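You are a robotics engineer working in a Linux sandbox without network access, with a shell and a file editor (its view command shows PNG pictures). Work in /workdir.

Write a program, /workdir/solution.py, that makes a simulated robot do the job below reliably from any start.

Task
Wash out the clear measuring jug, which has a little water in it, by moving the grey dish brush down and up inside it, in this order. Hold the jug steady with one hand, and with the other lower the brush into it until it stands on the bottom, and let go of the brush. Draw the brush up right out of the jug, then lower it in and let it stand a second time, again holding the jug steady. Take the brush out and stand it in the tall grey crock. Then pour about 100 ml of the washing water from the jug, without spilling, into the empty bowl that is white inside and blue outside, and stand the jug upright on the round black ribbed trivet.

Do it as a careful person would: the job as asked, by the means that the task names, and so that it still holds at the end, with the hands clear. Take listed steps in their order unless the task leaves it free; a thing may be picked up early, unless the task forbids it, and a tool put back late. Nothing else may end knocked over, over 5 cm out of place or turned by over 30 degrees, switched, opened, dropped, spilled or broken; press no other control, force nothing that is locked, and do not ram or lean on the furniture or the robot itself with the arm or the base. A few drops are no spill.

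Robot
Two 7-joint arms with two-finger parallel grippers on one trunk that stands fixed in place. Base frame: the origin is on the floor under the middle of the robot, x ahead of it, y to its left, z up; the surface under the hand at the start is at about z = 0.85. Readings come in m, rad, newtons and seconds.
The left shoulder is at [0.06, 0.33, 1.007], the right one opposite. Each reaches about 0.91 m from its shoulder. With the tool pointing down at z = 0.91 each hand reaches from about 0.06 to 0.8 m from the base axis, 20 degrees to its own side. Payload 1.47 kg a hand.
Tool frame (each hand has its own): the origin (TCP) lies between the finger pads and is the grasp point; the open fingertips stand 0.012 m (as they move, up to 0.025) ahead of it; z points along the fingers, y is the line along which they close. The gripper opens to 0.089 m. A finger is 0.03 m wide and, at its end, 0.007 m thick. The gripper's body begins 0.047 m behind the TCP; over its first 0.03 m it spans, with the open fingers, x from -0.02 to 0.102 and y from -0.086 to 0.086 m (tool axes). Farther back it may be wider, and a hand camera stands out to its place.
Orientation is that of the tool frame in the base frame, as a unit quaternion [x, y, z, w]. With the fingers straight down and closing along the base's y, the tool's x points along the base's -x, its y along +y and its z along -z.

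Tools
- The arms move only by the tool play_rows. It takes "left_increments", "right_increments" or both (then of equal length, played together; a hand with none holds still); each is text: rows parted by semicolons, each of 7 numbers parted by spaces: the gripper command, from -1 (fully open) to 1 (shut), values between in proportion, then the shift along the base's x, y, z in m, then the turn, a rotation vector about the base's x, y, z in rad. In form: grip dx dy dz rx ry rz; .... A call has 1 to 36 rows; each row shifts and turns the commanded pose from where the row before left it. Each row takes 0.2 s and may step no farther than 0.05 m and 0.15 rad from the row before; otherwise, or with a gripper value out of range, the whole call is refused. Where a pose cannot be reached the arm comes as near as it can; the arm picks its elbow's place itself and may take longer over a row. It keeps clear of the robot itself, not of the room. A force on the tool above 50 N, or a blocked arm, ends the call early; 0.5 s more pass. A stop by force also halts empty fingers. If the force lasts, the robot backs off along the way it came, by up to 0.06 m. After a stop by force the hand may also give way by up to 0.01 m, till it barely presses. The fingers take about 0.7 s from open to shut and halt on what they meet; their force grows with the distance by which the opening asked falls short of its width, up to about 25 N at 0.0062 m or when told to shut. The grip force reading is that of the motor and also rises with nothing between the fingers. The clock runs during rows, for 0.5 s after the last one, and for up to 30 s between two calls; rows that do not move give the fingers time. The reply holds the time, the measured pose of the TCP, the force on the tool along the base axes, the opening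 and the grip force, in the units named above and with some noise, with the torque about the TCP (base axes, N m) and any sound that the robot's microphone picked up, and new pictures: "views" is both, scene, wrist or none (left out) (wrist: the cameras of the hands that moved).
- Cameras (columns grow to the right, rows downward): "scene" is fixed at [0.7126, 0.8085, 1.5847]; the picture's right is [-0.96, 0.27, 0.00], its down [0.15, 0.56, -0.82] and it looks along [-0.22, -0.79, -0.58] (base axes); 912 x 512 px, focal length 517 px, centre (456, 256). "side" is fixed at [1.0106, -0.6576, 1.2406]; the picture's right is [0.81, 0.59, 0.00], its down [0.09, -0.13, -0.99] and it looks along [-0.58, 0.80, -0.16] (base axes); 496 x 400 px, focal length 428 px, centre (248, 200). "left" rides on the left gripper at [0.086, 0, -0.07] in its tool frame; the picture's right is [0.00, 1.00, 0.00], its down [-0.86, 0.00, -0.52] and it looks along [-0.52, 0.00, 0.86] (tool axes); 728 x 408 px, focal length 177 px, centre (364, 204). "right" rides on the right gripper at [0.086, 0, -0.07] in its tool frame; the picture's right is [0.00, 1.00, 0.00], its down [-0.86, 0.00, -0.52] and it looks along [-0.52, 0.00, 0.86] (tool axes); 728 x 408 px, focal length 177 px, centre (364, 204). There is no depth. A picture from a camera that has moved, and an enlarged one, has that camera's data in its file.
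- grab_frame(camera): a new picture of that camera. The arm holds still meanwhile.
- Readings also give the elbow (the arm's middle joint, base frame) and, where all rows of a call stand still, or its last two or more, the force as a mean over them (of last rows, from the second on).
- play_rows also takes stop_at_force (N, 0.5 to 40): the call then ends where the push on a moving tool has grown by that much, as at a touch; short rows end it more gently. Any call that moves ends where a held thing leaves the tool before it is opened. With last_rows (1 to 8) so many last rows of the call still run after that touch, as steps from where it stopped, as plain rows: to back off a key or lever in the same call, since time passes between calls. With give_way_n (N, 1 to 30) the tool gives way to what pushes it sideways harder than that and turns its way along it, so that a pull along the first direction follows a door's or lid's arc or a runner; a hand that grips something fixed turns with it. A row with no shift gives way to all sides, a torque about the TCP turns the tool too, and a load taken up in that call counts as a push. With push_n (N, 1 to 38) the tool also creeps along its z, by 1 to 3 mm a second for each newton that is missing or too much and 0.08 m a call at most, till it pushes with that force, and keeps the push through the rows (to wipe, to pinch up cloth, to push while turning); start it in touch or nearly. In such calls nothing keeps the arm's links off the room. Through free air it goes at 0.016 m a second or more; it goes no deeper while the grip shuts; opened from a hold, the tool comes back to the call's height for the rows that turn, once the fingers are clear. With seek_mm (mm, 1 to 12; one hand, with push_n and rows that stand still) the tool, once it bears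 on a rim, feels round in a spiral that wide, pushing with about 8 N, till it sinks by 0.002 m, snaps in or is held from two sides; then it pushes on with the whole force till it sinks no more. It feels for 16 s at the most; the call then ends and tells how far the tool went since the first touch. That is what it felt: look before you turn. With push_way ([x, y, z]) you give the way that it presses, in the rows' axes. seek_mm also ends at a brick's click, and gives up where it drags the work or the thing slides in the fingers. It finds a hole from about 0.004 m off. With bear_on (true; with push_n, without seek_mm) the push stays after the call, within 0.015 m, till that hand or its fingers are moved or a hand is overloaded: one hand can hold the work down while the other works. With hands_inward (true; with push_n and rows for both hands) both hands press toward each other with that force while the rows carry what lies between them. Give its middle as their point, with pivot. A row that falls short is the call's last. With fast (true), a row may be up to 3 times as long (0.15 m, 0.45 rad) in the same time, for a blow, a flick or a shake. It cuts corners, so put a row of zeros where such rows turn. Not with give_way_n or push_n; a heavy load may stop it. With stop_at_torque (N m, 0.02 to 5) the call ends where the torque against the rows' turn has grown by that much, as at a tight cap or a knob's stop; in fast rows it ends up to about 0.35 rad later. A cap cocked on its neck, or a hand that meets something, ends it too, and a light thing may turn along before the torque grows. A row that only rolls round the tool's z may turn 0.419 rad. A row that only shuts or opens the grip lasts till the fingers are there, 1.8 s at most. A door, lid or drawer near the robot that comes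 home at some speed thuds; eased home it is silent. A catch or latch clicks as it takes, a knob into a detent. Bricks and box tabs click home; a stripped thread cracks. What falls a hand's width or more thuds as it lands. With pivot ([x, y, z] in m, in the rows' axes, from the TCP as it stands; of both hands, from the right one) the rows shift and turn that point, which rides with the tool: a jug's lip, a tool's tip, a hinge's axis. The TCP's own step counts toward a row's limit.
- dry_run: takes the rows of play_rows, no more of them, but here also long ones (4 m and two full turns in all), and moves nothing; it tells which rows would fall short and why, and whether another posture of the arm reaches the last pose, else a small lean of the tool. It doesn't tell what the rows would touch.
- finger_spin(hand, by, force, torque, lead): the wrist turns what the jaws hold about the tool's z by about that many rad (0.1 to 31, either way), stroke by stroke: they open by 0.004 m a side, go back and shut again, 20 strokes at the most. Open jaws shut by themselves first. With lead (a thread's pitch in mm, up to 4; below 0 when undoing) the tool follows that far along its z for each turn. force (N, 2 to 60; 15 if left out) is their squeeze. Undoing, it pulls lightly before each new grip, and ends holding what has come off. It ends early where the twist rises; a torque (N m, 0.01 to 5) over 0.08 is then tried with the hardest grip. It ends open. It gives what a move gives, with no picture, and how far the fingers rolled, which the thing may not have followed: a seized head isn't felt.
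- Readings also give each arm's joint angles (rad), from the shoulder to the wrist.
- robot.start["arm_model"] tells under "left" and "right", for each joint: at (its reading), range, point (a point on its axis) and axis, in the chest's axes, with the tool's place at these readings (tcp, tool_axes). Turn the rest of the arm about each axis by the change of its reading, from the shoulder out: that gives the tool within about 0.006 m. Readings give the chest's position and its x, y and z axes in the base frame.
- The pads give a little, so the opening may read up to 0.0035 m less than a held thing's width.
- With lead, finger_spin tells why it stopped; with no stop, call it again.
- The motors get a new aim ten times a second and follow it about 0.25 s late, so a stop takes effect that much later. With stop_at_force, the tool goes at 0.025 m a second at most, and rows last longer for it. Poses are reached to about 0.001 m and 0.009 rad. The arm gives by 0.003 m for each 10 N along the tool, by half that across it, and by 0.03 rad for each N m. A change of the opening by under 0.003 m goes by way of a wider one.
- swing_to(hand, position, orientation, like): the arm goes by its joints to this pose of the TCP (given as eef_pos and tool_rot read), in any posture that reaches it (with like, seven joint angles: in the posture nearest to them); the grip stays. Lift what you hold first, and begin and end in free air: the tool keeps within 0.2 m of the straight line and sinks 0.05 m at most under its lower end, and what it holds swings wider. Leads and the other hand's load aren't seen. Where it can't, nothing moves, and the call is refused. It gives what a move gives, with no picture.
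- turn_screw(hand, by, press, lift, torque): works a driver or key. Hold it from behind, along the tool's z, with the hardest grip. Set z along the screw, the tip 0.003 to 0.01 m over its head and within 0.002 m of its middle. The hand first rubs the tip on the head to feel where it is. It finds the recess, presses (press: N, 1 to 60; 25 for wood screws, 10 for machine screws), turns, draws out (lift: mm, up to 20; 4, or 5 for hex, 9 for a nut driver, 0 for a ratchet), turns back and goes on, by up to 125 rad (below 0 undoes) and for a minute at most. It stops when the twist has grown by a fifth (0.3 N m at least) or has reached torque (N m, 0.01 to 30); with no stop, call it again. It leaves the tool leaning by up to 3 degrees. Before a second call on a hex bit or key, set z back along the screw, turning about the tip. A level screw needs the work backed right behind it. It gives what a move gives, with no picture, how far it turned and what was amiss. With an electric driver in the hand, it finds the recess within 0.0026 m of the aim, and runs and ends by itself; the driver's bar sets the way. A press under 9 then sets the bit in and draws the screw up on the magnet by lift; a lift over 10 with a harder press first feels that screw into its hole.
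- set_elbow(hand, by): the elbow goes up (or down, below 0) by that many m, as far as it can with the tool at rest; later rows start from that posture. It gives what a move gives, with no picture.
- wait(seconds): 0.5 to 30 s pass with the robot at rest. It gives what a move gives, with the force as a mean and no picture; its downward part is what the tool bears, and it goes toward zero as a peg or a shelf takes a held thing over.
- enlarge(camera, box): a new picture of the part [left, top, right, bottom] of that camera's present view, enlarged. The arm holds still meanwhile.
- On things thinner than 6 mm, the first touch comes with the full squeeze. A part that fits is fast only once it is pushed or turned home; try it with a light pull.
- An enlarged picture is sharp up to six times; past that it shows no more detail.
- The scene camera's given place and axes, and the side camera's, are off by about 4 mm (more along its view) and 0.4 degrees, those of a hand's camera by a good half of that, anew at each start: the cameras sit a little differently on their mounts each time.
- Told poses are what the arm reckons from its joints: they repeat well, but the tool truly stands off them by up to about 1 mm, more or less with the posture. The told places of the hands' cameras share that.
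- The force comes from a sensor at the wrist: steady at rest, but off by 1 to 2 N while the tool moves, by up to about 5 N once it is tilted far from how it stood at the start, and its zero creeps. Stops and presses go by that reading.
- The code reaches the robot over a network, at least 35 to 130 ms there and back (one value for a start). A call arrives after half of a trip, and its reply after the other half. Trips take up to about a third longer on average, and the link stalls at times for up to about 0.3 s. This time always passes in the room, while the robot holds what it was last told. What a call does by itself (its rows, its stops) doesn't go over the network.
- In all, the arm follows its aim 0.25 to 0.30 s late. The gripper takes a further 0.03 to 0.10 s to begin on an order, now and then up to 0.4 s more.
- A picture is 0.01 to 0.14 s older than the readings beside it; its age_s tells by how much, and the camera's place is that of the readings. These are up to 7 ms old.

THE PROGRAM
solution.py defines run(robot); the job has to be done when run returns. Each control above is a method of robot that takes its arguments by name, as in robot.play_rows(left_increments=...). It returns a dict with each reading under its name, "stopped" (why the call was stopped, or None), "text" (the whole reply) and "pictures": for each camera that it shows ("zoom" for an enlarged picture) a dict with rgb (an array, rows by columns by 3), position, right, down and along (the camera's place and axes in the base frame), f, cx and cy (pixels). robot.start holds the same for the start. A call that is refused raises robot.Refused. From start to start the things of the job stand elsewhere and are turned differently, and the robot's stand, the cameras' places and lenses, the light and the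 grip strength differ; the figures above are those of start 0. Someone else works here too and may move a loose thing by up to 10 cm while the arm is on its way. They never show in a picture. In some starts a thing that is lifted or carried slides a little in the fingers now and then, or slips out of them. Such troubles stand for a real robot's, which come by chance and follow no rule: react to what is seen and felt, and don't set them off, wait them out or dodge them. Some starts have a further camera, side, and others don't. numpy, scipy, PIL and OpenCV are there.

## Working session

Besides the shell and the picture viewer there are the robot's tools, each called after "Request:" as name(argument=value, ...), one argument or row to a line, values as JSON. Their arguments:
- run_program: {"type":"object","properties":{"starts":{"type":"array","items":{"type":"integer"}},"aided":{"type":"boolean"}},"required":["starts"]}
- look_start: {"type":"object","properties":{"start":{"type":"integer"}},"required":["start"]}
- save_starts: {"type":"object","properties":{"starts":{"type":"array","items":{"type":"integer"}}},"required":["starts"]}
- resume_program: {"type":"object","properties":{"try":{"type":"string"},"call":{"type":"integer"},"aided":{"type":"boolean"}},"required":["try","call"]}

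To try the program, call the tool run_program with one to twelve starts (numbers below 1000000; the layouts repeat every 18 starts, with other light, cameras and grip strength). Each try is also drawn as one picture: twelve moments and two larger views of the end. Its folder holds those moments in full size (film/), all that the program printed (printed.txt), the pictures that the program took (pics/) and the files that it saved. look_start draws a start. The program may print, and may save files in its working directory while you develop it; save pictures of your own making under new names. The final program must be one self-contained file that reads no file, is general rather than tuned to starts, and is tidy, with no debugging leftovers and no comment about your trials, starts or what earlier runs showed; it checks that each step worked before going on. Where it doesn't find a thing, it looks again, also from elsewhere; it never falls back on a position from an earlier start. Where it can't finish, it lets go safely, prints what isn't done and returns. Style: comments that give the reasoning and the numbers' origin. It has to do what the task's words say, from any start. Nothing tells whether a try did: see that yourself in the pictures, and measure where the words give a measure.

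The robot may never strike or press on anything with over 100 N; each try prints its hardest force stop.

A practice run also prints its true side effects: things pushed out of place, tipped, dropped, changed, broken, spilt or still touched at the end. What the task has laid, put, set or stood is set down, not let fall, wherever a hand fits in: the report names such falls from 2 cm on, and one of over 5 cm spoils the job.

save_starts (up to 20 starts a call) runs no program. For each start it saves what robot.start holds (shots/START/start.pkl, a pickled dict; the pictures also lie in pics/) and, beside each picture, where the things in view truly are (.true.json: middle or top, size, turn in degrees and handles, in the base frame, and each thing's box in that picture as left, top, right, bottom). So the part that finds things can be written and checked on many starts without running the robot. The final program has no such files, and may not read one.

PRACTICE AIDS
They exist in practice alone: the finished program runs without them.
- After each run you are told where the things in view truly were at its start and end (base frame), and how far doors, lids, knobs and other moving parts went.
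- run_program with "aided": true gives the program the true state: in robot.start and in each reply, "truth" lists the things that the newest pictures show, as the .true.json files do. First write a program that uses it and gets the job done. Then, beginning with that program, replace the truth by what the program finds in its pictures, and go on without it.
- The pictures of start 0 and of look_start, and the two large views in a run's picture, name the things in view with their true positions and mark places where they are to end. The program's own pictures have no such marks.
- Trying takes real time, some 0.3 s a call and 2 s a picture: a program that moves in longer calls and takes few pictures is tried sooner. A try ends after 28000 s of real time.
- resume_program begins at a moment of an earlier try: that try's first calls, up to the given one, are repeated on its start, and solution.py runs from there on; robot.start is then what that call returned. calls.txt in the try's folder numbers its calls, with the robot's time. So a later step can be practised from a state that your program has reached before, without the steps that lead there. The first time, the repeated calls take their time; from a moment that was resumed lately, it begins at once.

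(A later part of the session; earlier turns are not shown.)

```bash
cd /workdir; sed -n 330,612p src/4_eyes.py
```

```text
        random, free = np.random.default_rng(0), np.count_nonzero(self.doubt)
        mean, scatter = np.zeros(6), np.diag(np.sign(self.doubt))
        for blur in np.geomspace(0.6 * max(self.doubt[:3]), finest, 8 + free):
            draws = random.multivariate_normal(mean, scatter, 50 * free)
            draws[0] = mean
            poses = self.poses(draws)
            scores = sum(view.match(shape, poses, blur).mean(1) for view in views)
            # What the pictures leave open stays where it was expected.
            order = np.argsort(0.003 * norm(draws) ** 2 - scores)
            best = draws[order[:len(order) // 8]]
            mean, scatter = best.mean(0), 0.8 * np.cov(best.T) + 0.25 * scatter
        return poses[order[0]]

    def sighting(self, view, shape):
        """The same for one picture alone, allowing for the error of its camera."""
        doubt = np.hypot(self.doubt, np.repeat([view.error(place(self.pose)), 0], 3))
        pose = Guess(self.pose, doubt, self.pivot).fit([view], shape)
        return Sighting(view, pose, view.match(shape, pose[None], 0.0004)[0],
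                        max(view.sight(shape, pose), IN_SIGHT))


Sighting = namedtuple("Sighting", "view pose matches sight")


def clarity(sightings):
    """The match of what is in sight. A scrap of an outline matches anywhere, so the added 0.1
    asks more of it."""
    return (sum(seen.matches.mean() for seen in sightings)
            / (sum(seen.sight for seen in sightings) + 0.1))


class Eyes:
    """Takes the pictures and finds the things in them. Each thing that is found on the counter
    also tells how the cameras truly sit, since its size and the counter's height are known."""

    def __init__(self, robot, hands, things):
        self.robot, self.things = robot, things
        self.hands = {hand.name: hand for hand in hands}
        self.plain = {camera: robot.start["pictures"][camera] for camera in CAMERAS}
        self.mounts, self.covariance = {}, np.diag(MOUNT_ERRORS.ravel() ** 2)
        for camera, picture in self.plain.items():
            pose = tool_pose(*(np.array(picture[k]) for k in ("position", "along", "down")))
            self.mounts[camera] = inverse(self.carrier(camera)) @ pose

    def carrier(self, camera):
        return self.hands[camera].pose if camera in self.hands else np.eye(4)

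    def view(self, camera, picture, target):
        """The picture, with all marked as hidden that the arms and the crock put before target."""
        view = View(camera, picture, self)
        clouds = [cloud for hand in self.hands.values() for cloud in hand.hulls()]
        if "crock" in self.things and norm(place(self.things["crock"])[:2] - target[:2]) > 0.07:
            clouds.append(carry(self.things["crock"], np.vstack(
                [circle(CROCK_RIM + 0.003, z, 16) for z in (0, CROCK_HEIGHT)])))
        for cloud in clouds:
            if 0.04 < norm(cloud.mean(0) - view.eye) < norm(target - view.eye) + 0.1:
                view.block(cloud)
        return view

    def close_up(self, camera, target, radius):
        blank = View(camera, self.plain[camera], self)
        size = np.array(blank.open.shape[::-1])
        zoom = np.clip(size[1] * blank.pixel_size(target) / (2 * radius), 1, 6)
        if zoom < 1.2:
            picture = self.robot.grab_frame(camera=camera)["pictures"][camera]
        else:
            corner = np.clip(blank.pixels(target) - size / zoom / 2, 0, size - size / zoom)
            box = np.r_[corner, corner + size / zoom].astype(int).tolist()
            picture = self.robot.enlarge(camera=camera, box=box)["pictures"]["zoom"]
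        return self.view(camera, picture, target)

    def close_ups(self, shape, pose, radius=0.19):
        """New pictures, of about 1 mm a pixel, from the cameras that have the place in sight."""
        target = carry(pose, shape(Z)[:, :3]).mean(0)
        blanks = [self.view(camera, picture, target) for camera, picture in self.plain.items()]
        return [self.close_up(blank.camera, target, radius) for blank in blanks
                if blank.sight(shape, pose) > IN_SIGHT]

    @staticmethod
    def sightings(views, shape, guess):
        return [guess.sighting(view, shape) for view in views
                if view.sight(shape, guess.pose) > IN_SIGHT]

    def fuse(self, sightings, shape, guess):
        """The pose and the changes of the mounts that best explain the sightings, by least
        squares, and the covariance that the mounts are left with. Each piece of edge spans a
        plane with its camera, and its point of the outline has to lie in that plane."""
        sightings = sorted(sightings, key=lambda seen: -clarity([seen]))
        sightings = [seen for seen in sightings if clarity([seen]) > 0.6 * clarity(sightings[:1])]
        # The unknowns: 18 for the mounts, 1 mm of play along each axis for each picture, the pose.
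        prior = block_diag(np.linalg.inv(self.covariance), np.eye(9) / 0.001 ** 2, np.eye(6))
        unknowns = np.zeros(len(prior))
        for _ in range(3):
            pose, rows, misses = guess.poses(unknowns[-6:]), [], []
            for k, (view, own, matches, _) in enumerate(sightings):
                points, tangents = np.hsplit(view.outline(shape, own), 2)
                found, expected = carry(own, points), carry(pose, points)
                normals = unit(np.cross(found - view.eye, tangents @ own[:3, :3].T))
                row = np.zeros((len(points), len(prior)))
                row[:, view.slot] = -levers(expected, normals, view.pose)
                row[:, 18 + 3 * k:21 + 3 * k] = normals
                row[:, -6:] = levers(expected, normals, pose @ guess.pivot) * guess.doubt
                # A clear outline counts as ten measurements, each true to 1 mm or half a pixel.
                weights = (np.sqrt(10 * matches.clip(0) / len(points))
                           / np.hypot(0.001, view.pixel_size(place(own)) / 2))
                rows.append(row * weights[:, None])
                misses.append((((found - expected) * normals).sum(1)
                               + row[:, -6:] @ unknowns[-6:]) * weights)
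            rows, misses = np.vstack(rows), np.concatenate(misses)
            covariance = np.linalg.inv(prior + rows.T @ rows)
            unknowns = covariance @ rows.T @ misses
        strain = norm(rows @ unknowns - misses) ** 2 + unknowns[:-6] @ prior[:-6] @ unknowns
        self.last = (clarity(sightings), strain, sightings)
        # Over four sigmas in all: one of the pictures was misread, most likely the least clear.
        if strain > 16 and len(sightings) > 1:
            return self.fuse(sightings[:-1], shape, guess)
        return guess.poses(unknowns[-6:]), unknowns[:18].reshape(3, 6), covariance[:18, :18]

    def search(self, name, views, box, count):
        """The pose of a thing that stands or lies on the counter within a box, or None."""
        looks, directed = LOOKS[name], name in ("jug", "brush")
        doubt = [0.012 if name == "brush" else 0.005, 0.005, 0, 0, 0, 0.06 * directed]
        found = [([], None)]
        for rest, patterns in self.rests(name):
            for pose in candidates(name, patterns, views, box, count):
                if not self.may_be(name, views, pose @ rest):
                    continue
                if name == "jug":
                    turns = self.handle_turns(views, pose)
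                else:
                    turns = [0, np.pi] if directed else [0]
                for angle in turns:
                    guess = Guess(pose @ turn(Z * angle) @ rest, doubt, inverse(rest))
                    found.append((self.sightings(views, looks.shape, guess), rest))
        best, rest = max(found, key=lambda pair: clarity(pair[0]))
        if clarity(best) < looks.least:
            return None
        rough = upright(max(best, key=lambda seen: clarity([seen])).pose @ inverse(rest)) @ rest
        pose, changes, covariance = self.fuse(
            best, looks.shape, Guess(rough, [0.1, 0.1, 0, 0, 0, directed], inverse(rest)))
        # The height of a brush that has rolled over is too unsure to set the cameras by.
        if rest[2, 2] == 1:
            self.covariance = covariance
            for camera, change in zip(CAMERAS, changes):
                self.mounts[camera] = self.mounts[camera] @ shift(change[:3]) @ turn(change[3:])
            for view in views:
                view.aim(self)
        return pose

    def may_be(self, name, views, pose):
        """Away from its last place, a thing has to show its tint, where nothing else stands."""
        gaps = {known: norm(place(pose) - place(other)) for known, other in self.things.items()}
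        if gaps.pop(name, 1) < 0.015:
            return True
        gaps.pop("brush", None)
        return min(gaps.values(), default=1) > 0.08 and tint_fits(name, views, pose)

    def rests(self, name):
        """The ways in which a thing may rest on the counter, each with the patterns that it is
        then searched by. A brush that has fallen may lie on its side or on its back."""
        yield np.eye(4), LOOKS[name].patterns
        last = self.things.get(name, standing([0, 0]))
        if name == "brush" and not np.allclose(last, upright(last)):
            for rest in map(lying_brush, np.array([65, 95, 125, 180, 235, 265, 295]) * DEG):
                points, tangents = np.hsplit(brush_outline(rest[2, :3]), 2)
                yield rest, [np.c_[carry(rest, points), tangents @ rest[:3, :3].T]]

    @staticmethod
    def handle_turns(views, pose):
        """The two likeliest directions of the handle of a jug whose body stands at this pose."""
        angles = np.arange(0, 360, 3) * DEG
        votes = np.zeros(len(angles))
        for view in views:
            body = Guess(pose, [0.005, 0.005, 0, 0, 0, 0]).sighting(view, jug_body).pose
            votes += [view.match(jug_marks, body @ turn([Z * angle]), 0.001).mean()
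                      for angle in angles]
        first = angles[votes.argmax()]
        votes[abs(wrap(angles - first)) < 10 * DEG] = -np.inf
        return first, angles[votes.argmax()]

    def near_last_place(self, name):
        """The pose of a thing on the counter, which someone may have moved by 0.1 m, or None."""
        last = upright(self.things[name])
        return self.search(name, self.close_ups(LOOKS[name].shape, last), around(last, 0.125), 2)

    def locate(self, name):
        """Find a thing on the counter: round its last place first, then further afield."""
        pose = self.near_last_place(name)
        if pose is None:
            self.survey([name])
        else:
            self.things[name] = pose

    def survey(self, names):
        middle = np.r_[WORKSPACE.mean(0), TABLE]
        views = [self.close_up(camera, middle, np.inf) for camera in CAMERAS]
        for name in names:
            box = WORKSPACE
            if name == "brush":
                # Long grey edges look much like it, so it is only searched for where it can be:
                # within the 0.8 m that a hand reaches pointing down, and near to where it fell.
                box = around(self.things[name], 0.28) if name in self.things else box.clip(max=0.8)
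            pose = self.search(name, views, box, 6)
            if pose is None:
                raise Trouble(f"the {name} is not to be seen")
            self.things[name] = pose

    def refine(self, views, shape, guesses, least):
        """The pose near one of the guesses that the pictures bear out best, or None. The first
        guess is the expected one: another has to match better by a tenth to take its place."""
        if not views:
            return None
        poses = [guess.fit(views, shape, 0.001) for guess in guesses]
        scores = [sum(view.match(shape, pose[None], 0.001).mean() for view in views)
                  for pose in poses]
        best = np.argmax(np.r_[1.1 * scores[0], scores[1:]])
        guess = guesses[best]
        seen = self.sightings(views, shape, Guess(poses[best], 0.25 * guess.doubt, guess.pivot))
        return self.fuse(seen, shape, guess)[0] if clarity(seen) > least else None

    def load(self, side, shape):
        """The pose of what a hand carries, or None if it is not seen. Between the pads a thing
        can slide, and turn about the line along which they close; the round brush can roll."""
        hand = self.hands[side]
        doubt = [0.006, 0.001, 0.004, 0.15 if hand.load == "brush" else 0.03, 0.06, 0.025]
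        guesses = [Guess(hand.pose @ turn(Y * sag * DEG) @ hand.hold, doubt, inverse(hand.hold))
                   for sag in (0, -9, 9, -18, 18)]
        views = self.close_ups(shape, guesses[0].pose)
        return self.refine(views, shape, guesses, LOOKS[hand.load].least)

    def standing_brush(self, hollow):
        """The pose of the brush in the jug or the crock, or None if it is not in there."""
        shape = brush_outline if hollow == "jug" else tail_outline
        mouth = place(self.things[hollow]) + Z * HOLLOWS[hollow][2]
        views = [self.close_up(camera, mouth, 0.19) for camera in CAMERAS]
        # It may have rolled along the rim, or fallen in: try every way in which it can lean.
        poses = [self.things[hollow] @ turn(Z * side) @ leaning_brush(hollow, roll)
                 for roll in np.arange(0, 360, 45) * DEG for side in np.arange(0, 360, 8) * DEG]
        poses.sort(key=lambda pose: -sum(view.match(shape, pose[None], 0.004).mean() for view in views))
        guesses = [Guess(pose, [0.005, 0.007, 0.007, 0.25, 0.05, 0.05], shift(GRIP_POINT / 2))
                   for pose in (self.things["brush"], *poses[:4])]
        return self.refine(views, shape, guesses, LOOKS["brush"].least)

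    def jug_on_trivet(self):
        """Whether the jug is seen to stand upright with its whole foot on the trivet."""
        last = self.things["jug"]
        guess = Guess(raised(upright(last), TRIVET_HEIGHT), [0.008, 0.008, 0, 0, 0, 0.1])
        views = self.close_ups(drained_jug_outline, guess.pose)
        pose = self.refine(views, drained_jug_outline, [guess], LOOKS["jug"].least)
        return (pose is not None
                and norm((place(pose) - place(self.things["trivet"]))[:2]) < TRIVET_RIM - JUG_FOOT)

    def water_in_bowl(self):
        """How many ml the bowl holds, or None if no camera sees into it. The water's edge is the
        height on the bowl's wall at which the white turns darker and less red. Under 20 ml
        hardly cover the floor, and read as 0."""
        heights = np.arange(0.013, 0.036, 0.0002)
        wall = np.array([circle(np.interp(z, *BOWL_WALL), z, 90) for z in heights])
        steps = [np.zeros((len(heights) - 8, 0))]
        for view in self.close_ups(bowl_outline, self.things["bowl"], 0.11):
            seen = Guess(self.things["bowl"], [0.003, 0.003, 0, 0, 0, 0]).sighting(view, bowl_outline)
            if clarity([seen]) < LOOKS["bowl"].least:
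                continue
            pose = seen.pose
            # The near side of the bowl hides part of its wall.
            rays = carry(inverse(pose), view.eye[None]) - wall
            at_rim = wall + rays * (BOWL_HEIGHT - wall[..., 2:]) / rays[..., 2:]
            pixels = view.pixels(carry(pose, wall))
            shown = (norm(at_rim[..., :2]) < BOWL_RIM - 0.008) & (sample(view.open, pixels) > 0.99)
            colour = np.log(cv2.GaussianBlur(view.rgb, (0, 0), 1) + np.float32(5))
            wetness = np.where(shown, sample(colour, pixels) @ [-1.2, 0.5, 0.5], np.nan)
            steps.append(np.clip(wetness[:-8] - wetness[8:], -0.06, 0.06))
        steps = np.hstack(steps)
        counts = np.isfinite(steps).sum(1)
        strength = np.nansum(steps, 1) / (counts + 10)
        self.last = '%.3f %d %d' % (strength.max(), counts[0], counts[-1])
        if strength.max() < 0.02:
            return 0 if counts.min() > 20 else None
        peak = (abs(np.arange(len(strength)) - strength.argmax()) < 8) * strength ** 4
        z = np.linspace(BOWL_WALL[0][0], np.average(heights[4:-4], weights=peak), 50)
        return 1e6 * np.pi * np.mean(np.interp(z, *BOWL_WALL) ** 2) * np.ptp(z)
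```

```bash
cd /workdir; sed -n 1,280p src/5_job.py
```

```text
# ---------------------------------------------------------------------------------------------
# The job
# ---------------------------------------------------------------------------------------------

WANTED = 100   # ml
WATER = 120    # ml, from its level in the jug; it only sets the tilts, the bowl is measured
PORTION = 50   # ml; 6 degrees of tilt, so even a tilt that is misjudged by as much is not too far
STEEPEST = 92 * DEG
# Openings that leave 0.012 to 0.018 m on each side of the part that is to be taken.
OPEN_FOR_BRUSH, OPEN_FOR_HANDLE, OPEN_FOR_RIM = 0.05, 0.058, 0.04
ON_BRUSH, ON_RIM = 0.024, 0.008
BACK_OFF = 0.07
TRIES = 5
# Where the hands look from after a step has failed: how far ahead, and how far to their side.
LOOKOUTS = ((0.25, 0.45), (0.3, 0.3), (0.42, 0.17), (0.52, 0.35))


def least_cost(plans):
    return plans[0].cost if plans else np.inf


class Job:
    """Each step starts from whatever state it finds, so that it can be taken up again."""

    def __init__(self, robot):
        self.things, self.origins = {}, {}
        readings = dict(robot.start)
        self.hands = left, right = [Hand(robot, name, readings, self.things)
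                                    for name in ("left", "right")]
        left.other, right.other = right, left
        self.eyes = Eyes(robot, self.hands, self.things)
        self.jug_hand, self.brush_hand = self.hands
        self.steadied = False
        self.brush_let_go = False   # it has been stood somewhere, but not looked at since
        self.brush_seen_in = None   # the hollow that the brush has just been seen to stand in
        self.poured = 0

    def survey(self):
        # The plainest things first: the place that one takes up is then ruled out for the next.
        self.eyes.survey([name for name in ("crock", "bowl", "trivet", "jug", "brush")
                          if name not in self.things])
        self.origins = dict(self.things)
        if self.things["trivet"][1, 3] < self.things["crock"][1, 3]:
            self.brush_hand, self.jug_hand = self.hands

    def has_moved(self, name, limit=0.012):
        before = self.things[name]
        self.eyes.locate(name)
        move, rotation = difference(before, self.things[name])
        return norm(move) > limit or norm(rotation) > 8 * DEG

    def has_slid(self, hand, shape, limit=0):
        """Look how the load sits in the hand; a turn by less than limit is put down to the eyes."""
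        pose = self.eyes.load(hand.name, shape)
        if pose is None or norm(difference(self.things[hand.load], pose)[1]) < limit:
            return False
        self.things[hand.load], hand.hold = pose, inverse(hand.pose) @ pose
        return True

    def approach(self, hand, name, begin):
        """Begin a way to a thing and look at it again from there, until it has stayed put.
        Returns the way, corrected by that last and closest look."""
        for _ in range(4):
            planned = self.things[name]
            way = begin()
            if not self.has_moved(name):
                way = self.things[name] @ inverse(planned) @ way
                hand.way_out = way[0]
                return way
        raise Trouble(f"the {name} does not stay in one place")

    def close_in(self, hand, name, before, grasp):
        """Bring the open fingers round a thing, and look whether it is still there. The hand may
        hide it now, so only seeing it elsewhere counts."""
        hand.move((before, STEADY))
        hand.feel_way_to(grasp)
        seen = self.eyes.near_last_place(name)
        if seen is not None and norm(place(seen) - place(self.things[name])) > 0.012:
            self.things[name] = seen
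            raise Trouble(f"the {name} has been moved")

    def back_off(self, hand):
        goal, hand.way_out = hand.way_out, None
        if goal is not None:
            hand.move((goal, STEADY))

    def park(self, hand, reach=0.3, width=0.3):
        """Take an empty hand up and out to its own side, looking down."""
        spots = itertools.product((reach, reach + 0.08), (width, width + 0.1), (0.38, 0.46))
        ways = [[tool_pose([x, hand.side * y, TABLE + z], -Z, Y)] for x, y, z in spots]
        hand.begin(ways, 0.1 * np.arange(len(ways)), [hand.gap], ["side"])

    def rearrange(self, hand, name, grasps, changes, gap):
        """Take a thing wherever the hand gets at it, and set it down so that it is handier. The
        grasps, and the changes of its pose with their costs, are given in the thing's frame."""
        def begin():
            ways, costs = [], []
            for grasp, (change, cost) in itertools.product(grasps, changes):
                old, new = self.things[name] @ grasp, self.things[name] @ change @ grasp
                ways.append([raised(old, BACK_OFF), old, raised(old, 0.045), raised(new, 0.045), new])
                costs.append(cost)
            return hand.begin(ways, costs, [gap] * 5, [name, "counter"], switch=1)

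        way = self.approach(hand, name, begin)
        hand.set_gap(gap)
        self.close_in(hand, name, *way[:2])
        hand.take(name)
        hand.move((way[2], GENTLE), (way[3], STEADY), (raised(way[4], 0.01), GENTLE))
        hand.touch_down(0.01)
        hand.way_out = raised(hand.pose, BACK_OFF)
        hand.let_go(gap)
        self.back_off(hand)

    # ----- The jug held steady

    def open_for_jug(self, grasp):
        on_rim = norm((place(grasp) - place(self.things["jug"]))[:2]) < JUG_RIM + 0.01
        return OPEN_FOR_RIM if on_rim else OPEN_FOR_HANDLE

    def way_to_jug(self, grasp):
        pose = self.things["jug"] @ grasp
        return [backed(pose, BACK_OFF), pose]

    def close_in_on_jug(self, begin):
        hand = self.jug_hand
        way = self.approach(hand, "jug", begin)
        hand.set_gap(self.open_for_jug(way[1]))
        self.close_in(hand, "jug", *way[:2])
        return way

    def steady_jug(self):
        """Hold the jug where it stands, in a way that leaves room for the brush: by the handle,
        or by the rim if the handle points away or to the side that the brush comes from."""
        hand, other = self.jug_hand, self.brush_hand
        grasps, costs = zip(*(
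            [(handle_grasp(pitch * DEG, side), 0.3 * (side < 0))
             for pitch in (20, 35, 50, 70) for side in (1, -1)]
            + [(rim_grasp(where * DEG, lean * DEG, side), 1)
               for where in (-135, -110, -85, -60, 60, 85, 110, 135)
               for lean in (-45, 45) for side in (1, -1)]))

        def dipping(plan):
            twin = copy(other)
            twin.other = hand.after(plan, self.open_for_jug(plan.way[-1]) - 0.035)
            return least_cost(twin.plans(*self.ways_into("jug", twin)))

        def begin():
            # The hand with the brush waits 0.25 m to its own side of the jug.
            lack = 0.25 - other.side * (other.pose[1, 3] - self.things["jug"][1, 3])
            if lack > 0.03:
                ways = [[shift([x, other.side * lack, z]) @ other.pose]
                        for z in (0, 0.07, 0.14) for x in (0, -0.05, 0.05)]
                other.begin(ways, 0.1 * np.arange(len(ways)), [other.gap], ["side"])
            ways = [self.way_to_jug(grasp) for grasp in grasps]
            return hand.begin(ways, costs, [OPEN_FOR_RIM] * 2, ["jug"], sequel=dipping)

        self.eyes.locate("jug")
        self.close_in_on_jug(begin)
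        hand.grip("jug")
        self.steadied = True

    def free_jug(self):
        self.steadied = False
        self.jug_hand.let_go(self.open_for_jug(self.jug_hand.pose))
        self.back_off(self.jug_hand)

    # ----- The brush

    def find_brush(self):
        """Tells which hollow the brush stands in; None if it lies on the counter."""
        head = carry(self.things["brush"], HEAD_MIDDLE[None])[0]
        for hollow in HOLLOWS:
            if norm((head - place(self.things[hollow]))[:2]) < JUG_RIM:
                pose = self.eyes.standing_brush(hollow)
                if pose is not None:
                    self.things["brush"] = pose
                    return hollow
        self.eyes.locate("brush")
        return None

    def take_brush(self):
        hand = self.brush_hand
        if hand.load:
            return
        hollow, self.brush_seen_in = self.brush_seen_in or self.find_brush(), None
        hand.set_gap(OPEN_FOR_BRUSH)
        way = self.reach_standing_brush(hollow) if hollow else self.reach_lying_brush()
        hand.take("brush")
        hand.way_out = way[-1]
        hand.move((way[2], GENTLE), *((pose, STEADY) for pose in way[3:]))
        hand.way_out = None

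    def reach_lying_brush(self):
        hand = self.brush_hand
        # At 10 degrees the pads' edges lie along the rising handle, which gives the best hold.
        slants = np.array([10, 20, 0, 30])

        def options(brush):
            roll = np.arctan2(-brush[2, 1], brush[2, 2])
            grasps = [brush_grasp(brush, slant * DEG, roll) for slant in slants]
            ways = [[raised(grasp, z) for z in (0.1, 0, 0.02, 0.12)] for grasp in grasps]
            return (ways, abs(slants - 12) / 15, [OPEN_FOR_BRUSH] * 2 + [ON_BRUSH] * 2,
                    ["brush", "counter"], 1)

        def cost_after(change):
            twin = copy(hand)
            twin.things = {**self.things, "brush": self.things["brush"] @ change}
            return least_cost(twin.plans(*options(twin.things["brush"])))

        def begin():
            tail = carry(self.things["brush"], BRUSH_HOLE[None])[0]
            if hand.side * (tail[1] - hand.other.pose[1, 3]) < 0.3 and not self.steadied:
                self.park(hand.other, width=0.35 - hand.side * tail[1])
            return hand.begin(*options(self.things["brush"]))

        try:
            way = self.approach(hand, "brush", begin)
        except NoWay:
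            # Its tail is too close to something for the hand's camera: draw it out of there.
            grasps = [tool_pose(X * x + Z * 0.029, -Z, Y * side)
                      for x in (-0.06, -0.02, 0.02) for side in (1, -1)]
            changes = shift([(0.05, 0, 0), (0.08, 0, 0), (0.03, 0.06, 0), (0.03, -0.06, 0)])
            changes = [(change, min(cost_after(change), 9) + 0.3 * k)
                       for k, change in enumerate(changes)]
            self.rearrange(hand, "brush", grasps, changes, OPEN_FOR_BRUSH)
            way = self.approach(hand, "brush", begin)
        self.close_in(hand, "brush", *way[:2])
        return way

    def hanging(self, hollow, back, height, beside):
        """The brush upright with its lowest point at that height, and its back to that side. In
        the jug it gives way by up to 0.016 m to the knuckles of a hand that pinches the rim."""
        foot = place(self.things[hollow])[:2]
        away = foot - place(backed(beside.pose, 0.04))[:2]
        foot = foot + unit(away) * np.clip(0.095 - norm(away), 0, 0.016)
        return standing(foot, back, TABLE + height + 0.026) @ HANGING

    def reach_standing_brush(self, hollow):
        hand, (floor, _, top, _) = self.brush_hand, HOLLOWS[hollow]
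        for _ in range(3):
            brush, before = self.things["brush"], hand.pose
            # Where its back faces once the brush has been set upright by the shortest turn.
            frame = (brush @ inverse(HANGING))[:3, :3]
            back = np.arctan2(frame[1, 0] - frame[0, 1], frame[0, 0] + frame[1, 1])
            out = [raised(brush, 0.012), self.hanging(hollow, back, floor + 0.05, hand.other),
                   self.hanging(hollow, back, top + 0.06, hand.other)]
            ways, costs = [], []
            # The oval handle rolls in the fingers unless they close along one of its axes.
            for slant, roll, skew, short in itertools.product(
                    (0, 10, 20, 30, 40), (-90, 0, 90, 180), (-20, 0, 20), (0, 0.02)):
                grasp = brush_grasp(brush, slant * DEG, (roll + skew) * DEG)
                ways.append([backed(grasp, BACK_OFF - short), grasp,
                             *(pose @ inverse(brush) @ grasp for pose in out)])
                costs.append(abs(slant - 20) / 60 + abs(skew) / 25 + abs(roll) / 180 + 15 * short)
            way = hand.begin(ways, costs, [OPEN_FOR_BRUSH] * 2 + [ON_BRUSH] * 3,
                             ["brush", hollow, "counter"], switch=1)
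            if norm(place(hand.pose) - place(before)) < 0.05:
                break
            if self.find_brush() != hollow:
                raise Trouble(f"the brush is not in the {hollow}")
        hand.way_out = way[0]
        hand.feel_way_to(way[1])
        return way

    def ways_into(self, hollow, hand):
        """The brush over the hollow, down inside, leaning against the rim, and the hand back off.
        With its bristles down (roll 180) the brush does not roll when it is let go."""
        floor, _, top, _ = HOLLOWS[hollow]
        ways, costs = [], []
        for roll, side in itertools.product((180, 150, 210, 90, 270), range(0, 360, 15)):
            rest = standing(place(self.things[hollow]), side * DEG) @ leaning_brush(hollow, roll * DEG)
            poses = [self.hanging(hollow, (side + roll) * DEG, z, hand.other)
                     for z in (top + 0.06, floor + 0.05)]
            way = [pose @ inverse(hand.hold) for pose in (*poses, raised(rest, 0.01), rest)]
            # The last pose is only a reserve of reach: when it is let go the brush settles by up
            # to 4 degrees, and the hand has to get at it again.
            reserve = turn(heading((side + 90) * DEG) * 4 * DEG) @ way[-1]
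            reserve[:3, 3] = place(way[-1])
            ways.append(way + [backed(way[-1], BACK_OFF), backed(reserve, BACK_OFF + 0.01)])
            # From the crock it must not lean over the jug, which is lifted next.
```

```bash
cd /workdir; sed -n 280,521p src/5_job.py; cat dev/log.py; cat dev/ed.py
```

```text
            # From the crock it must not lean over the jug, which is lifted next.
            room = norm((place(way[-1]) - place(self.things["jug"]))[:2])
            costs.append(abs(roll - 180) / 40 + (hollow == "crock") * 20 * max(0.22 - room, 0))
        # For the same reason the open hand should have room to spare there.
        spare = hand.tool_spare(np.array(ways)[:, 3], OPEN_FOR_BRUSH, None, hand.hold, [hollow])
        costs += 2 * np.exp(-spare.clip(0) / 0.012)
        return ways, costs, [ON_BRUSH] * 4 + [OPEN_FOR_BRUSH] * 2, [hollow, "counter"], 3

    def bring_brush_over(self, hollow):
        return self.brush_hand.begin(*self.ways_into(hollow, self.brush_hand))

    def stand_brush(self, hollow):
        hand = self.brush_hand
        self.bring_brush_over(hollow)
        if hollow == "crock" and self.has_moved("crock"):
            self.bring_brush_over(hollow)
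        self.has_slid(hand, brush_outline)
        way = self.bring_brush_over(hollow)
        hand.way_out = way[0]
        hand.feel_way_to(way[1])
        if hollow == "crock" and self.has_moved("crock"):
            raise Trouble("the crock is not round the brush")
        hand.move((way[2], GENTLE))
        if not hand.touch_down(0.035):
            raise Trouble(f"the brush did not meet the bottom of the {hollow}")
        hand.way_out = backed(hand.pose, BACK_OFF)
        hand.let_go(OPEN_FOR_BRUSH)
        self.brush_let_go = True
        self.back_off(hand)
        hand.call("wait", seconds=1)

    def check_brush(self, hollow):
        """If the brush is not to be seen at all, only this look is repeated, from elsewhere."""
        self.brush_seen_in = self.find_brush()
        self.brush_let_go = False
        if self.brush_seen_in != hollow:
            raise Trouble(f"the brush does not stand in the {hollow}")

    def wash(self):
        if not self.brush_let_go:
            self.take_brush()
            if not self.steadied:
                self.steady_jug()
            self.stand_brush("jug")
        self.check_brush("jug")

    def put_brush_away(self):
        if not self.brush_let_go:
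            self.take_brush()
            if self.steadied:
                self.free_jug()
                self.park(self.jug_hand)
            self.eyes.locate("crock")
            self.stand_brush("crock")
            self.park(self.brush_hand)
        self.check_brush("crock")

    # ----- Pouring

    def ways_onto_trivet(self, grasp, short):
        """The trivet may be at the end of the arm's reach, which is less higher up: the jug comes
        down from the shoulder's side, and may stand that much short of the middle."""
        middle = place(self.things["trivet"])
        inward = heading(bearing(self.jug_hand.arm.shoulder - middle))
        ends = [standing(middle + short * inward, yaw, TABLE + TRIVET_HEIGHT) @ grasp
                for yaw in np.arange(0, 360, 15) * DEG]
        return [[shift(0.035 * inward) @ raised(end, 0.09), raised(end, 0.02), end] for end in ends]

    def pouring_ways(self, grasp):
        """For each side of the bowl: over it, tilted, upright again, and on to the trivet with
        the wrist as near to the shoulder as it can be."""
        ends = np.array(self.ways_onto_trivet(grasp, 0.01))
        last = ends[norm(place(backed(ends[:, -1], 0.27)) - self.jug_hand.arm.shoulder).argmin()]
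        return [[pouring(self.things["bowl"], side, tilt * DEG) @ grasp
                 for tilt in (0, 30, 60, 86, 60, 30, 0)] + list(last)
                for side in np.arange(0, 360, 20) * DEG]

    def take_jug(self):
        """Held by the handle, the jug's weight twists it between the pads with 0.27 N m, more
        than a weak grip may bear. Pinched by the wall beside the handle, it twists half as much
        even when it is tilted, so that grasp comes first."""
        hand = self.jug_hand
        grasps = [(rim_grasp(sign * 45 * DEG, sign * lean * DEG, side), abs(lean - 45) / 90)
                  for sign in (1, -1) for lean in (45, 20, -25) for side in (1, -1)]

        def begin(limit):
            ways, costs = [], []
            for grasp, cost in grasps:
                first = self.way_to_jug(grasp)
                ways += [[*first, raised(first[1], 0.1), *way] for way in self.pouring_ways(grasp)]
                costs += [cost] * (len(ways) - len(costs))
            return hand.begin(ways, costs, [OPEN_FOR_RIM] * 2 + [ON_RIM] * 11,
                              ["jug", "bowl", "trivet", "counter"], switch=1,
                              sequel=lambda plan: 0 if plan.cost < limit else np.inf)

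        self.eyes.locate("jug")
        try:
            # A plan that costs over 2 has next to no reserve of reach or of room.
            way = self.close_in_on_jug(lambda: begin(2))
        except NoWay:
            self.turn_jug()
            # The handle gives 0.09 m more reach.
            grasps.append((handle_grasp(25 * DEG), 3))
            way = self.close_in_on_jug(lambda: begin(np.inf))
        hand.take("jug")
        hand.move((way[2], GENTLE))
        hand.way_out = None

    def turn_jug(self):
        """Turn the jug on the spot, its handle as far towards the shoulder as can be done."""
        hand = self.jug_hand
        best = bearing(carry(inverse(self.things["jug"]), hand.arm.shoulder[None])[0])
        grasps = [rim_grasp(where * DEG, lean * DEG, side) for where in (-130, -90, -50, 50, 90, 130)
                  for lean in (-25, 0, 25) for side in (1, -1)]
        changes = [(turn(Z * angle), 1.5 * max(abs(wrap(angle - best)), 45 * DEG))
                   for angle in np.array([-120, -90, -60, -30, 30, 60, 90, 120]) * DEG]
        self.rearrange(hand, "jug", grasps, changes, OPEN_FOR_RIM)

    def pour(self):
        """Pour in portions. After each the jug goes back to 60 degrees, short of the 68 at which
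        the water reaches the lip, and the bowl is measured once its ripples have died down."""
        hand = self.jug_hand
        if not hand.load:
            self.take_jug()
        for _ in range(3):
            ways = self.pouring_ways(inverse(hand.hold))
            hand.begin(ways, [0] * len(ways), [hand.gap] * 10, ["bowl", "trivet", "counter"])
            if not self.has_moved("bowl"):
                break
        self.has_slid(hand, drained_jug_outline if self.poured else jug_outline)
        side = bearing(self.things["jug"][:3, 0])

        def tilted(angle):
            return pouring(self.things["bowl"], side, angle) @ inverse(hand.hold)

        hand.way_out = tilted(0)
        hand.move((tilted(30 * DEG), STEADY), (tilted(60 * DEG), STEADY))
        extra = 0   # how much more tilt than expected the last portion took
        for _ in range(7):
            if self.has_slid(hand, drained_jug_outline, 6 * DEG):
                extra = 0
            if self.has_moved("bowl", 0.025):
                raise Trouble("the bowl is not under the jug")
            aim = min(self.poured + PORTION, WANTED)
            tilt = min(tilt_that_leaves(WATER - aim) + extra, STEEPEST)
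            hand.move((tilted(66 * DEG), GENTLE), (tilted(tilt), POURING))
            hand.call("wait", seconds=3)
            hand.move((tilted(60 * DEG), STEADY))
            hand.call("wait", seconds=2)
            seen = self.eyes.water_in_bowl()
            self.poured = aim if seen is None else max(seen, self.poured)
            if self.poured > 0.94 * WANTED or tilt == STEEPEST:
                break
            extra = tilt - tilt_that_leaves(WATER - self.poured)
        hand.move((tilted(30 * DEG), STEADY), (tilted(0), STEADY))
        hand.way_out = None

    def put_jug_away(self):
        hand = self.jug_hand

        def begin():
            # The ribs reach 0.03 m further than the jug's foot.
            ways, costs = zip(*((way + [backed(way[-1], BACK_OFF)], 60 * short)
                                for short in (0, 0.01, 0.025)
                                for way in self.ways_onto_trivet(inverse(hand.hold), short)))
            return hand.begin(ways, costs, [hand.gap] * 4, ["trivet", "counter"], switch=2)

        if not hand.load:
            if self.eyes.jug_on_trivet():
                return
            self.take_jug()
        begin()
        self.has_slid(hand, drained_jug_outline)
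        way = self.approach(hand, "trivet", begin)
        hand.move((way[1], STEADY))
        if not hand.touch_down(0.032) or self.has_moved("trivet"):
            raise Trouble("the trivet is not under the jug")
        hand.way_out = backed(hand.pose, BACK_OFF)
        self.free_jug()
        self.park(hand)
        if not self.eyes.jug_on_trivet():
            raise Trouble("the jug is not seen on the trivet")

    # ----- When a step has not worked

    def recover(self, attempt):
        """Get clear of the things, and take the empty hands to where they see them anew."""
        self.brush_seen_in = None
        if attempt > 1:
            self.steadied = False
        for hand in (self.brush_hand, self.jug_hand):
            if hand is self.jug_hand and self.steadied:
                continue
            with suppress(Trouble):
                if not hand.load:
                    hand.set_gap(min(hand.gap + 0.03, OPEN_FOR_HANDLE))
                self.back_off(hand)
            with suppress(Trouble):
                if not hand.load:
                    self.park(hand, *LOOKOUTS[attempt % len(LOOKOUTS)])

    def give_up(self):
        """Set down what the hands hold, if possible where it was first found, and withdraw."""
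        self.recover(TRIES)
        for hand in (hand for hand in self.hands if hand.load):
            with suppress(Trouble):
                ends = [self.origins[hand.load] @ turn(Z * yaw) @ inverse(hand.hold)
                        for yaw in np.arange(0, 360, 30) * DEG]
                way = hand.begin([[raised(end, 0.12), raised(end, 0.015)] for end in ends],
                                 [0] * len(ends), [hand.gap] * 2, ["counter"])
                hand.move((way[1], STEADY))
            with suppress(Trouble):
                hand.touch_down(hand.pose[2, 3] - TABLE)
            with suppress(Trouble):
                hand.way_out = backed(hand.pose, BACK_OFF)
                hand.let_go(OPEN_FOR_RIM)
        self.recover(TRIES)


def run(robot):
    job = Job(robot)
    steps = [(job.survey, "find the things"),
             (job.wash, "stand the brush in the jug"),
             (job.wash, "stand the brush in the jug a second time"),
             (job.put_brush_away, "stand the brush in the crock"),
             (job.pour, "pour 100 ml into the bowl"),
             (job.put_jug_away, "stand the jug on the trivet")]
    for k, (step, aim) in enumerate(steps):
        for attempt in range(TRIES):
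            try:
                if attempt:
                    job.recover(attempt)
                step()
                break
            except Trouble as trouble:
                print(f"Trying to {aim}: {trouble}.")
        else:
            job.give_up()
            print("Not done: " + "; ".join(aim for _, aim in steps[k:]) + ".")
            return
    verdict = "Done" if abs(job.poured - WANTED) < 0.2 * WANTED else "Done but for the amount"
    print(f"{verdict}: the bowl holds about {job.poured:.0f} ml.")


# ---- dev wrapper: records every vision call and every robot call
import pickle, time, traceback
_run = run; REC = []; LOGF = open('log.txt', 'w'); _depth = [0]
class Proxy:
    def __init__(s, r): s.r = r; s.start = r.start; s.Refused = r.Refused; s.pics = []; s.o = r.start; s.truth = {t['name']: t for t in r.start.get('truth', [])[::-1]}
    def __getattr__(s, k):
        def f(**kw):
            where = '>'.join(x.name for x in traceback.extract_stack()[-9:-1] if x.name not in ('call', 'play', 'g', 'run', '<lambda>', '<listcomp>', 'main', '<module>', '_run', '_run_code', '_run_module_as_main', 'begin', 'approach'))
            if k == 'swing_to': print('   swing', np.round(s.o[kw['hand'] + '_joint angles'], 2).tolist(), np.round(kw['like'], 2).tolist(), file=LOGF)
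            o = getattr(s.r, k)(**kw)
            if 'left_joint angles' in o: s.o = o
            if k == 'swing_to': print('   off', np.round(np.array(o[kw['hand'] + '_joint angles']) - kw['like'], 2).tolist(), file=LOGF)
            if k in ('grab_frame', 'enlarge'):
                p = dict(list(o['pictures'].values())[0]); p['rgb'] = cv2.imencode('.png', p['rgb'], [cv2.IMWRITE_PNG_COMPRESSION, 1])[1]; s.pics.append((kw['camera'], p))
                s.truth.update({t['name']: t for t in o.get('truth', [])[::-1]})
            else:
                print(o['clock'], k, where, 'gaps', o['left_finger_gap'], o['right_finger_gap'], 'F', o['left_wrist_force'], o['right_wrist_force'], o['stopped'] or '', o.get('heard') or '', file=LOGF, flush=True)
            return o
        return f
def _wrap(name):
    fn = getattr(Eyes, name)
    def g(s, *a):
        if _depth[0]: return fn(s, *a)
        _depth[0] = 1; s.robot.pics = []; H = s.hands['left']; t = time.process_time()
        r = dict(name=name, args=[x.__name__ if callable(x) else vars(x) if isinstance(x, Guess) else x for x in a], things=dict(s.things), mounts=dict(s.mounts), state={k: v for k, v in vars(s).items() if isinstance(v, (bool, int, float, np.ndarray))},
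                 readings={k: v for k, v in H.readings.items() if k not in ('pictures', 'text')}, loads={k: (h.load, h.hold) for k, h in s.hands.items()}, where=[x.name for x in traceback.extract_stack()[-6:-1]], out='trouble')
        try: r['out'] = fn(s, *a); return r['out']
        finally:
            _depth[0] = 0; r.update(pics=s.robot.pics, truth=list(s.robot.truth.values()), after=dict(s.things), cpu=time.process_time() - t); REC.append(r)
            print('   look', len(REC) - 1, name, r['args'][:1], [c for c, _ in r['pics']], '%.1fs' % r['cpu'], r['out'] if np.ndim(r['out']) == 0 else 'pose', file=LOGF, flush=True)
    setattr(Eyes, name, g)
for _n in ('survey', 'locate', 'near_last_place', 'load', 'standing_brush', 'water_in_bowl', 'jug_on_trivet'): _wrap(_n)
def run(robot):
    t = time.time()
    try: _run(Proxy(robot))
    finally:
        pickle.dump(dict(plain={k: {**p, 'rgb': p['rgb']} for k, p in robot.start['pictures'].items()}, rec=REC), open('rec.pkl', 'wb')); print('real %.0f s, cpu %.0f s' % (time.time() - t, time.process_time()))
def sub(p,*pairs):
    p='/workdir/'+p; s=open(p).read()
    for a,b in zip(pairs[::2],pairs[1::2]):
        if isinstance(a,tuple):
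            i=s.index(a[0]); j=s.index(a[1],i) if a[1] else len(s); s=s[:i]+b+s[j:]
        else:
            assert s.count(a)==1,(s.count(a),a); s=s.replace(a,b)
    open(p,'w').write(s)
```

```bash
cd /workdir; cat dev/sw.py; cat dev/sw2.py; ls runs | tail -30
```

```text
# swings that took longer than the straight joint way would: sw.py GLOB
from rp import *
import re,ast
R=Run('015_start65'); e,r=R.eyes(11); out=[]
def feat(h,a,b):
    T=h.arm.links(np.linspace(a,b,30))[1]; line=np.linspace(place(T[0]),place(T[-1]),30); m,ro=difference(T[:-1],T[1:])
    return [abs(a-b).max(),norm(m).sum(),line[:,2].min()-T[:,2,3].min(),norm(place(T)-line).max(),line[:,2].min()-TABLE,norm(ro).sum()-norm(difference(T[0],T[-1])[1])]
for f in glob.glob(f'/workdir/runs/{sys.argv[1]}_*/log.txt'):
    L=open(f).read().split('\n')
    for k,l in enumerate(L):
        if l.startswith('   swing') and k and L[k-1][:1].isdigit() and 'swing_to' in L[k-1] and L[k+2].split()[2]==L[k-1].split()[2]:
            a,b=[np.array(ast.literal_eval(x)) for x in re.findall(r'\[.*?\]',l)]; pb=np.array(ast.literal_eval(re.findall(r'\[.*?\]',L[k-3])[1]))
            if abs(pb+ast.literal_eval(L[k-2][7:])-a).max()>.03: continue
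            off=np.array(ast.literal_eval(L[k+1][7:])); b=b+off; t=float(L[k+2].split()[0])-float(L[k-1].split()[0]); F=feat(e.hands['right'],a,b)
            out.append(([t-.6-F[0]/.8,t]+F+[abs(off).max()],f.split('/')[3],L[k+2].split()[0],L[k+2].split()[2][-40:]))
out.append(([.85,3.9]+feat(e.hands['right'],np.array([-0.15, 0.07, 0.48, 1.71, 1.43, 1.47, -1.78]),np.array([0.246, 0.169, 0.148, 1.271, -0.243, 1.93, 0.183])),'THE ONE'))
np.set_printoptions(precision=3,suppress=True,linewidth=150); print(len(out),'excess dur dq len sink offline low extrarot off')
for o in sorted(out)[::-1][:14]: print(np.array(o[0]),*o[1:])
print('by sink')
for o in sorted(out,key=lambda o:-o[0][4])[:6]: print(np.array(o[0]),*o[1:])
from rp import *
import re,ast
R=Run('015_start65'); e,r=R.eyes(11); out=[]; A=e.hands['right'].arm; ref=[]
for f in glob.glob(f'/workdir/runs/{sys.argv[1]}_*/log.txt'):
    L=open(f).read().split('\n')
    for k,l in enumerate(L):
        if l.startswith('   swing'):
            a,b=[np.array(ast.literal_eval(x)) for x in re.findall(r'\[.*?\]',l)]
            if not L[k+1].startswith('   off'): ref.append((f.split('/')[3],k,L[k+1][:150] if 'REFUSED' in L[k+1] else '')); continue
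            off=np.array(ast.literal_eval(L[k+1][7:])); out.append((round(norm(A.link_balls(b+off)[0]-A.link_balls(b)[0]).max(),3),abs(off).max(),f.split('/')[3],b.tolist(),off.tolist()))
print(len(out),'refused',ref)
for o in sorted(out)[::-1][:10]: print(*o)
print('off>.3:',sum(o[1]>.3 for o in out),'off>.12:',sum(o[1]>.12 for o in out))
013_start54
013_start55
013_start57
013_start58
013_start59
013_start62
013_start63
013_start64
013_start65
013_start67
013_start68
013_start69
014_start54
015_start3
015_start54
015_start65
015_start68
015_start70
015_start71
015_start74
015_start78
015_start79
015_start84
015_start86
015_start88
016_start65
017_start65
018_start65
019_start70
020_start70
```

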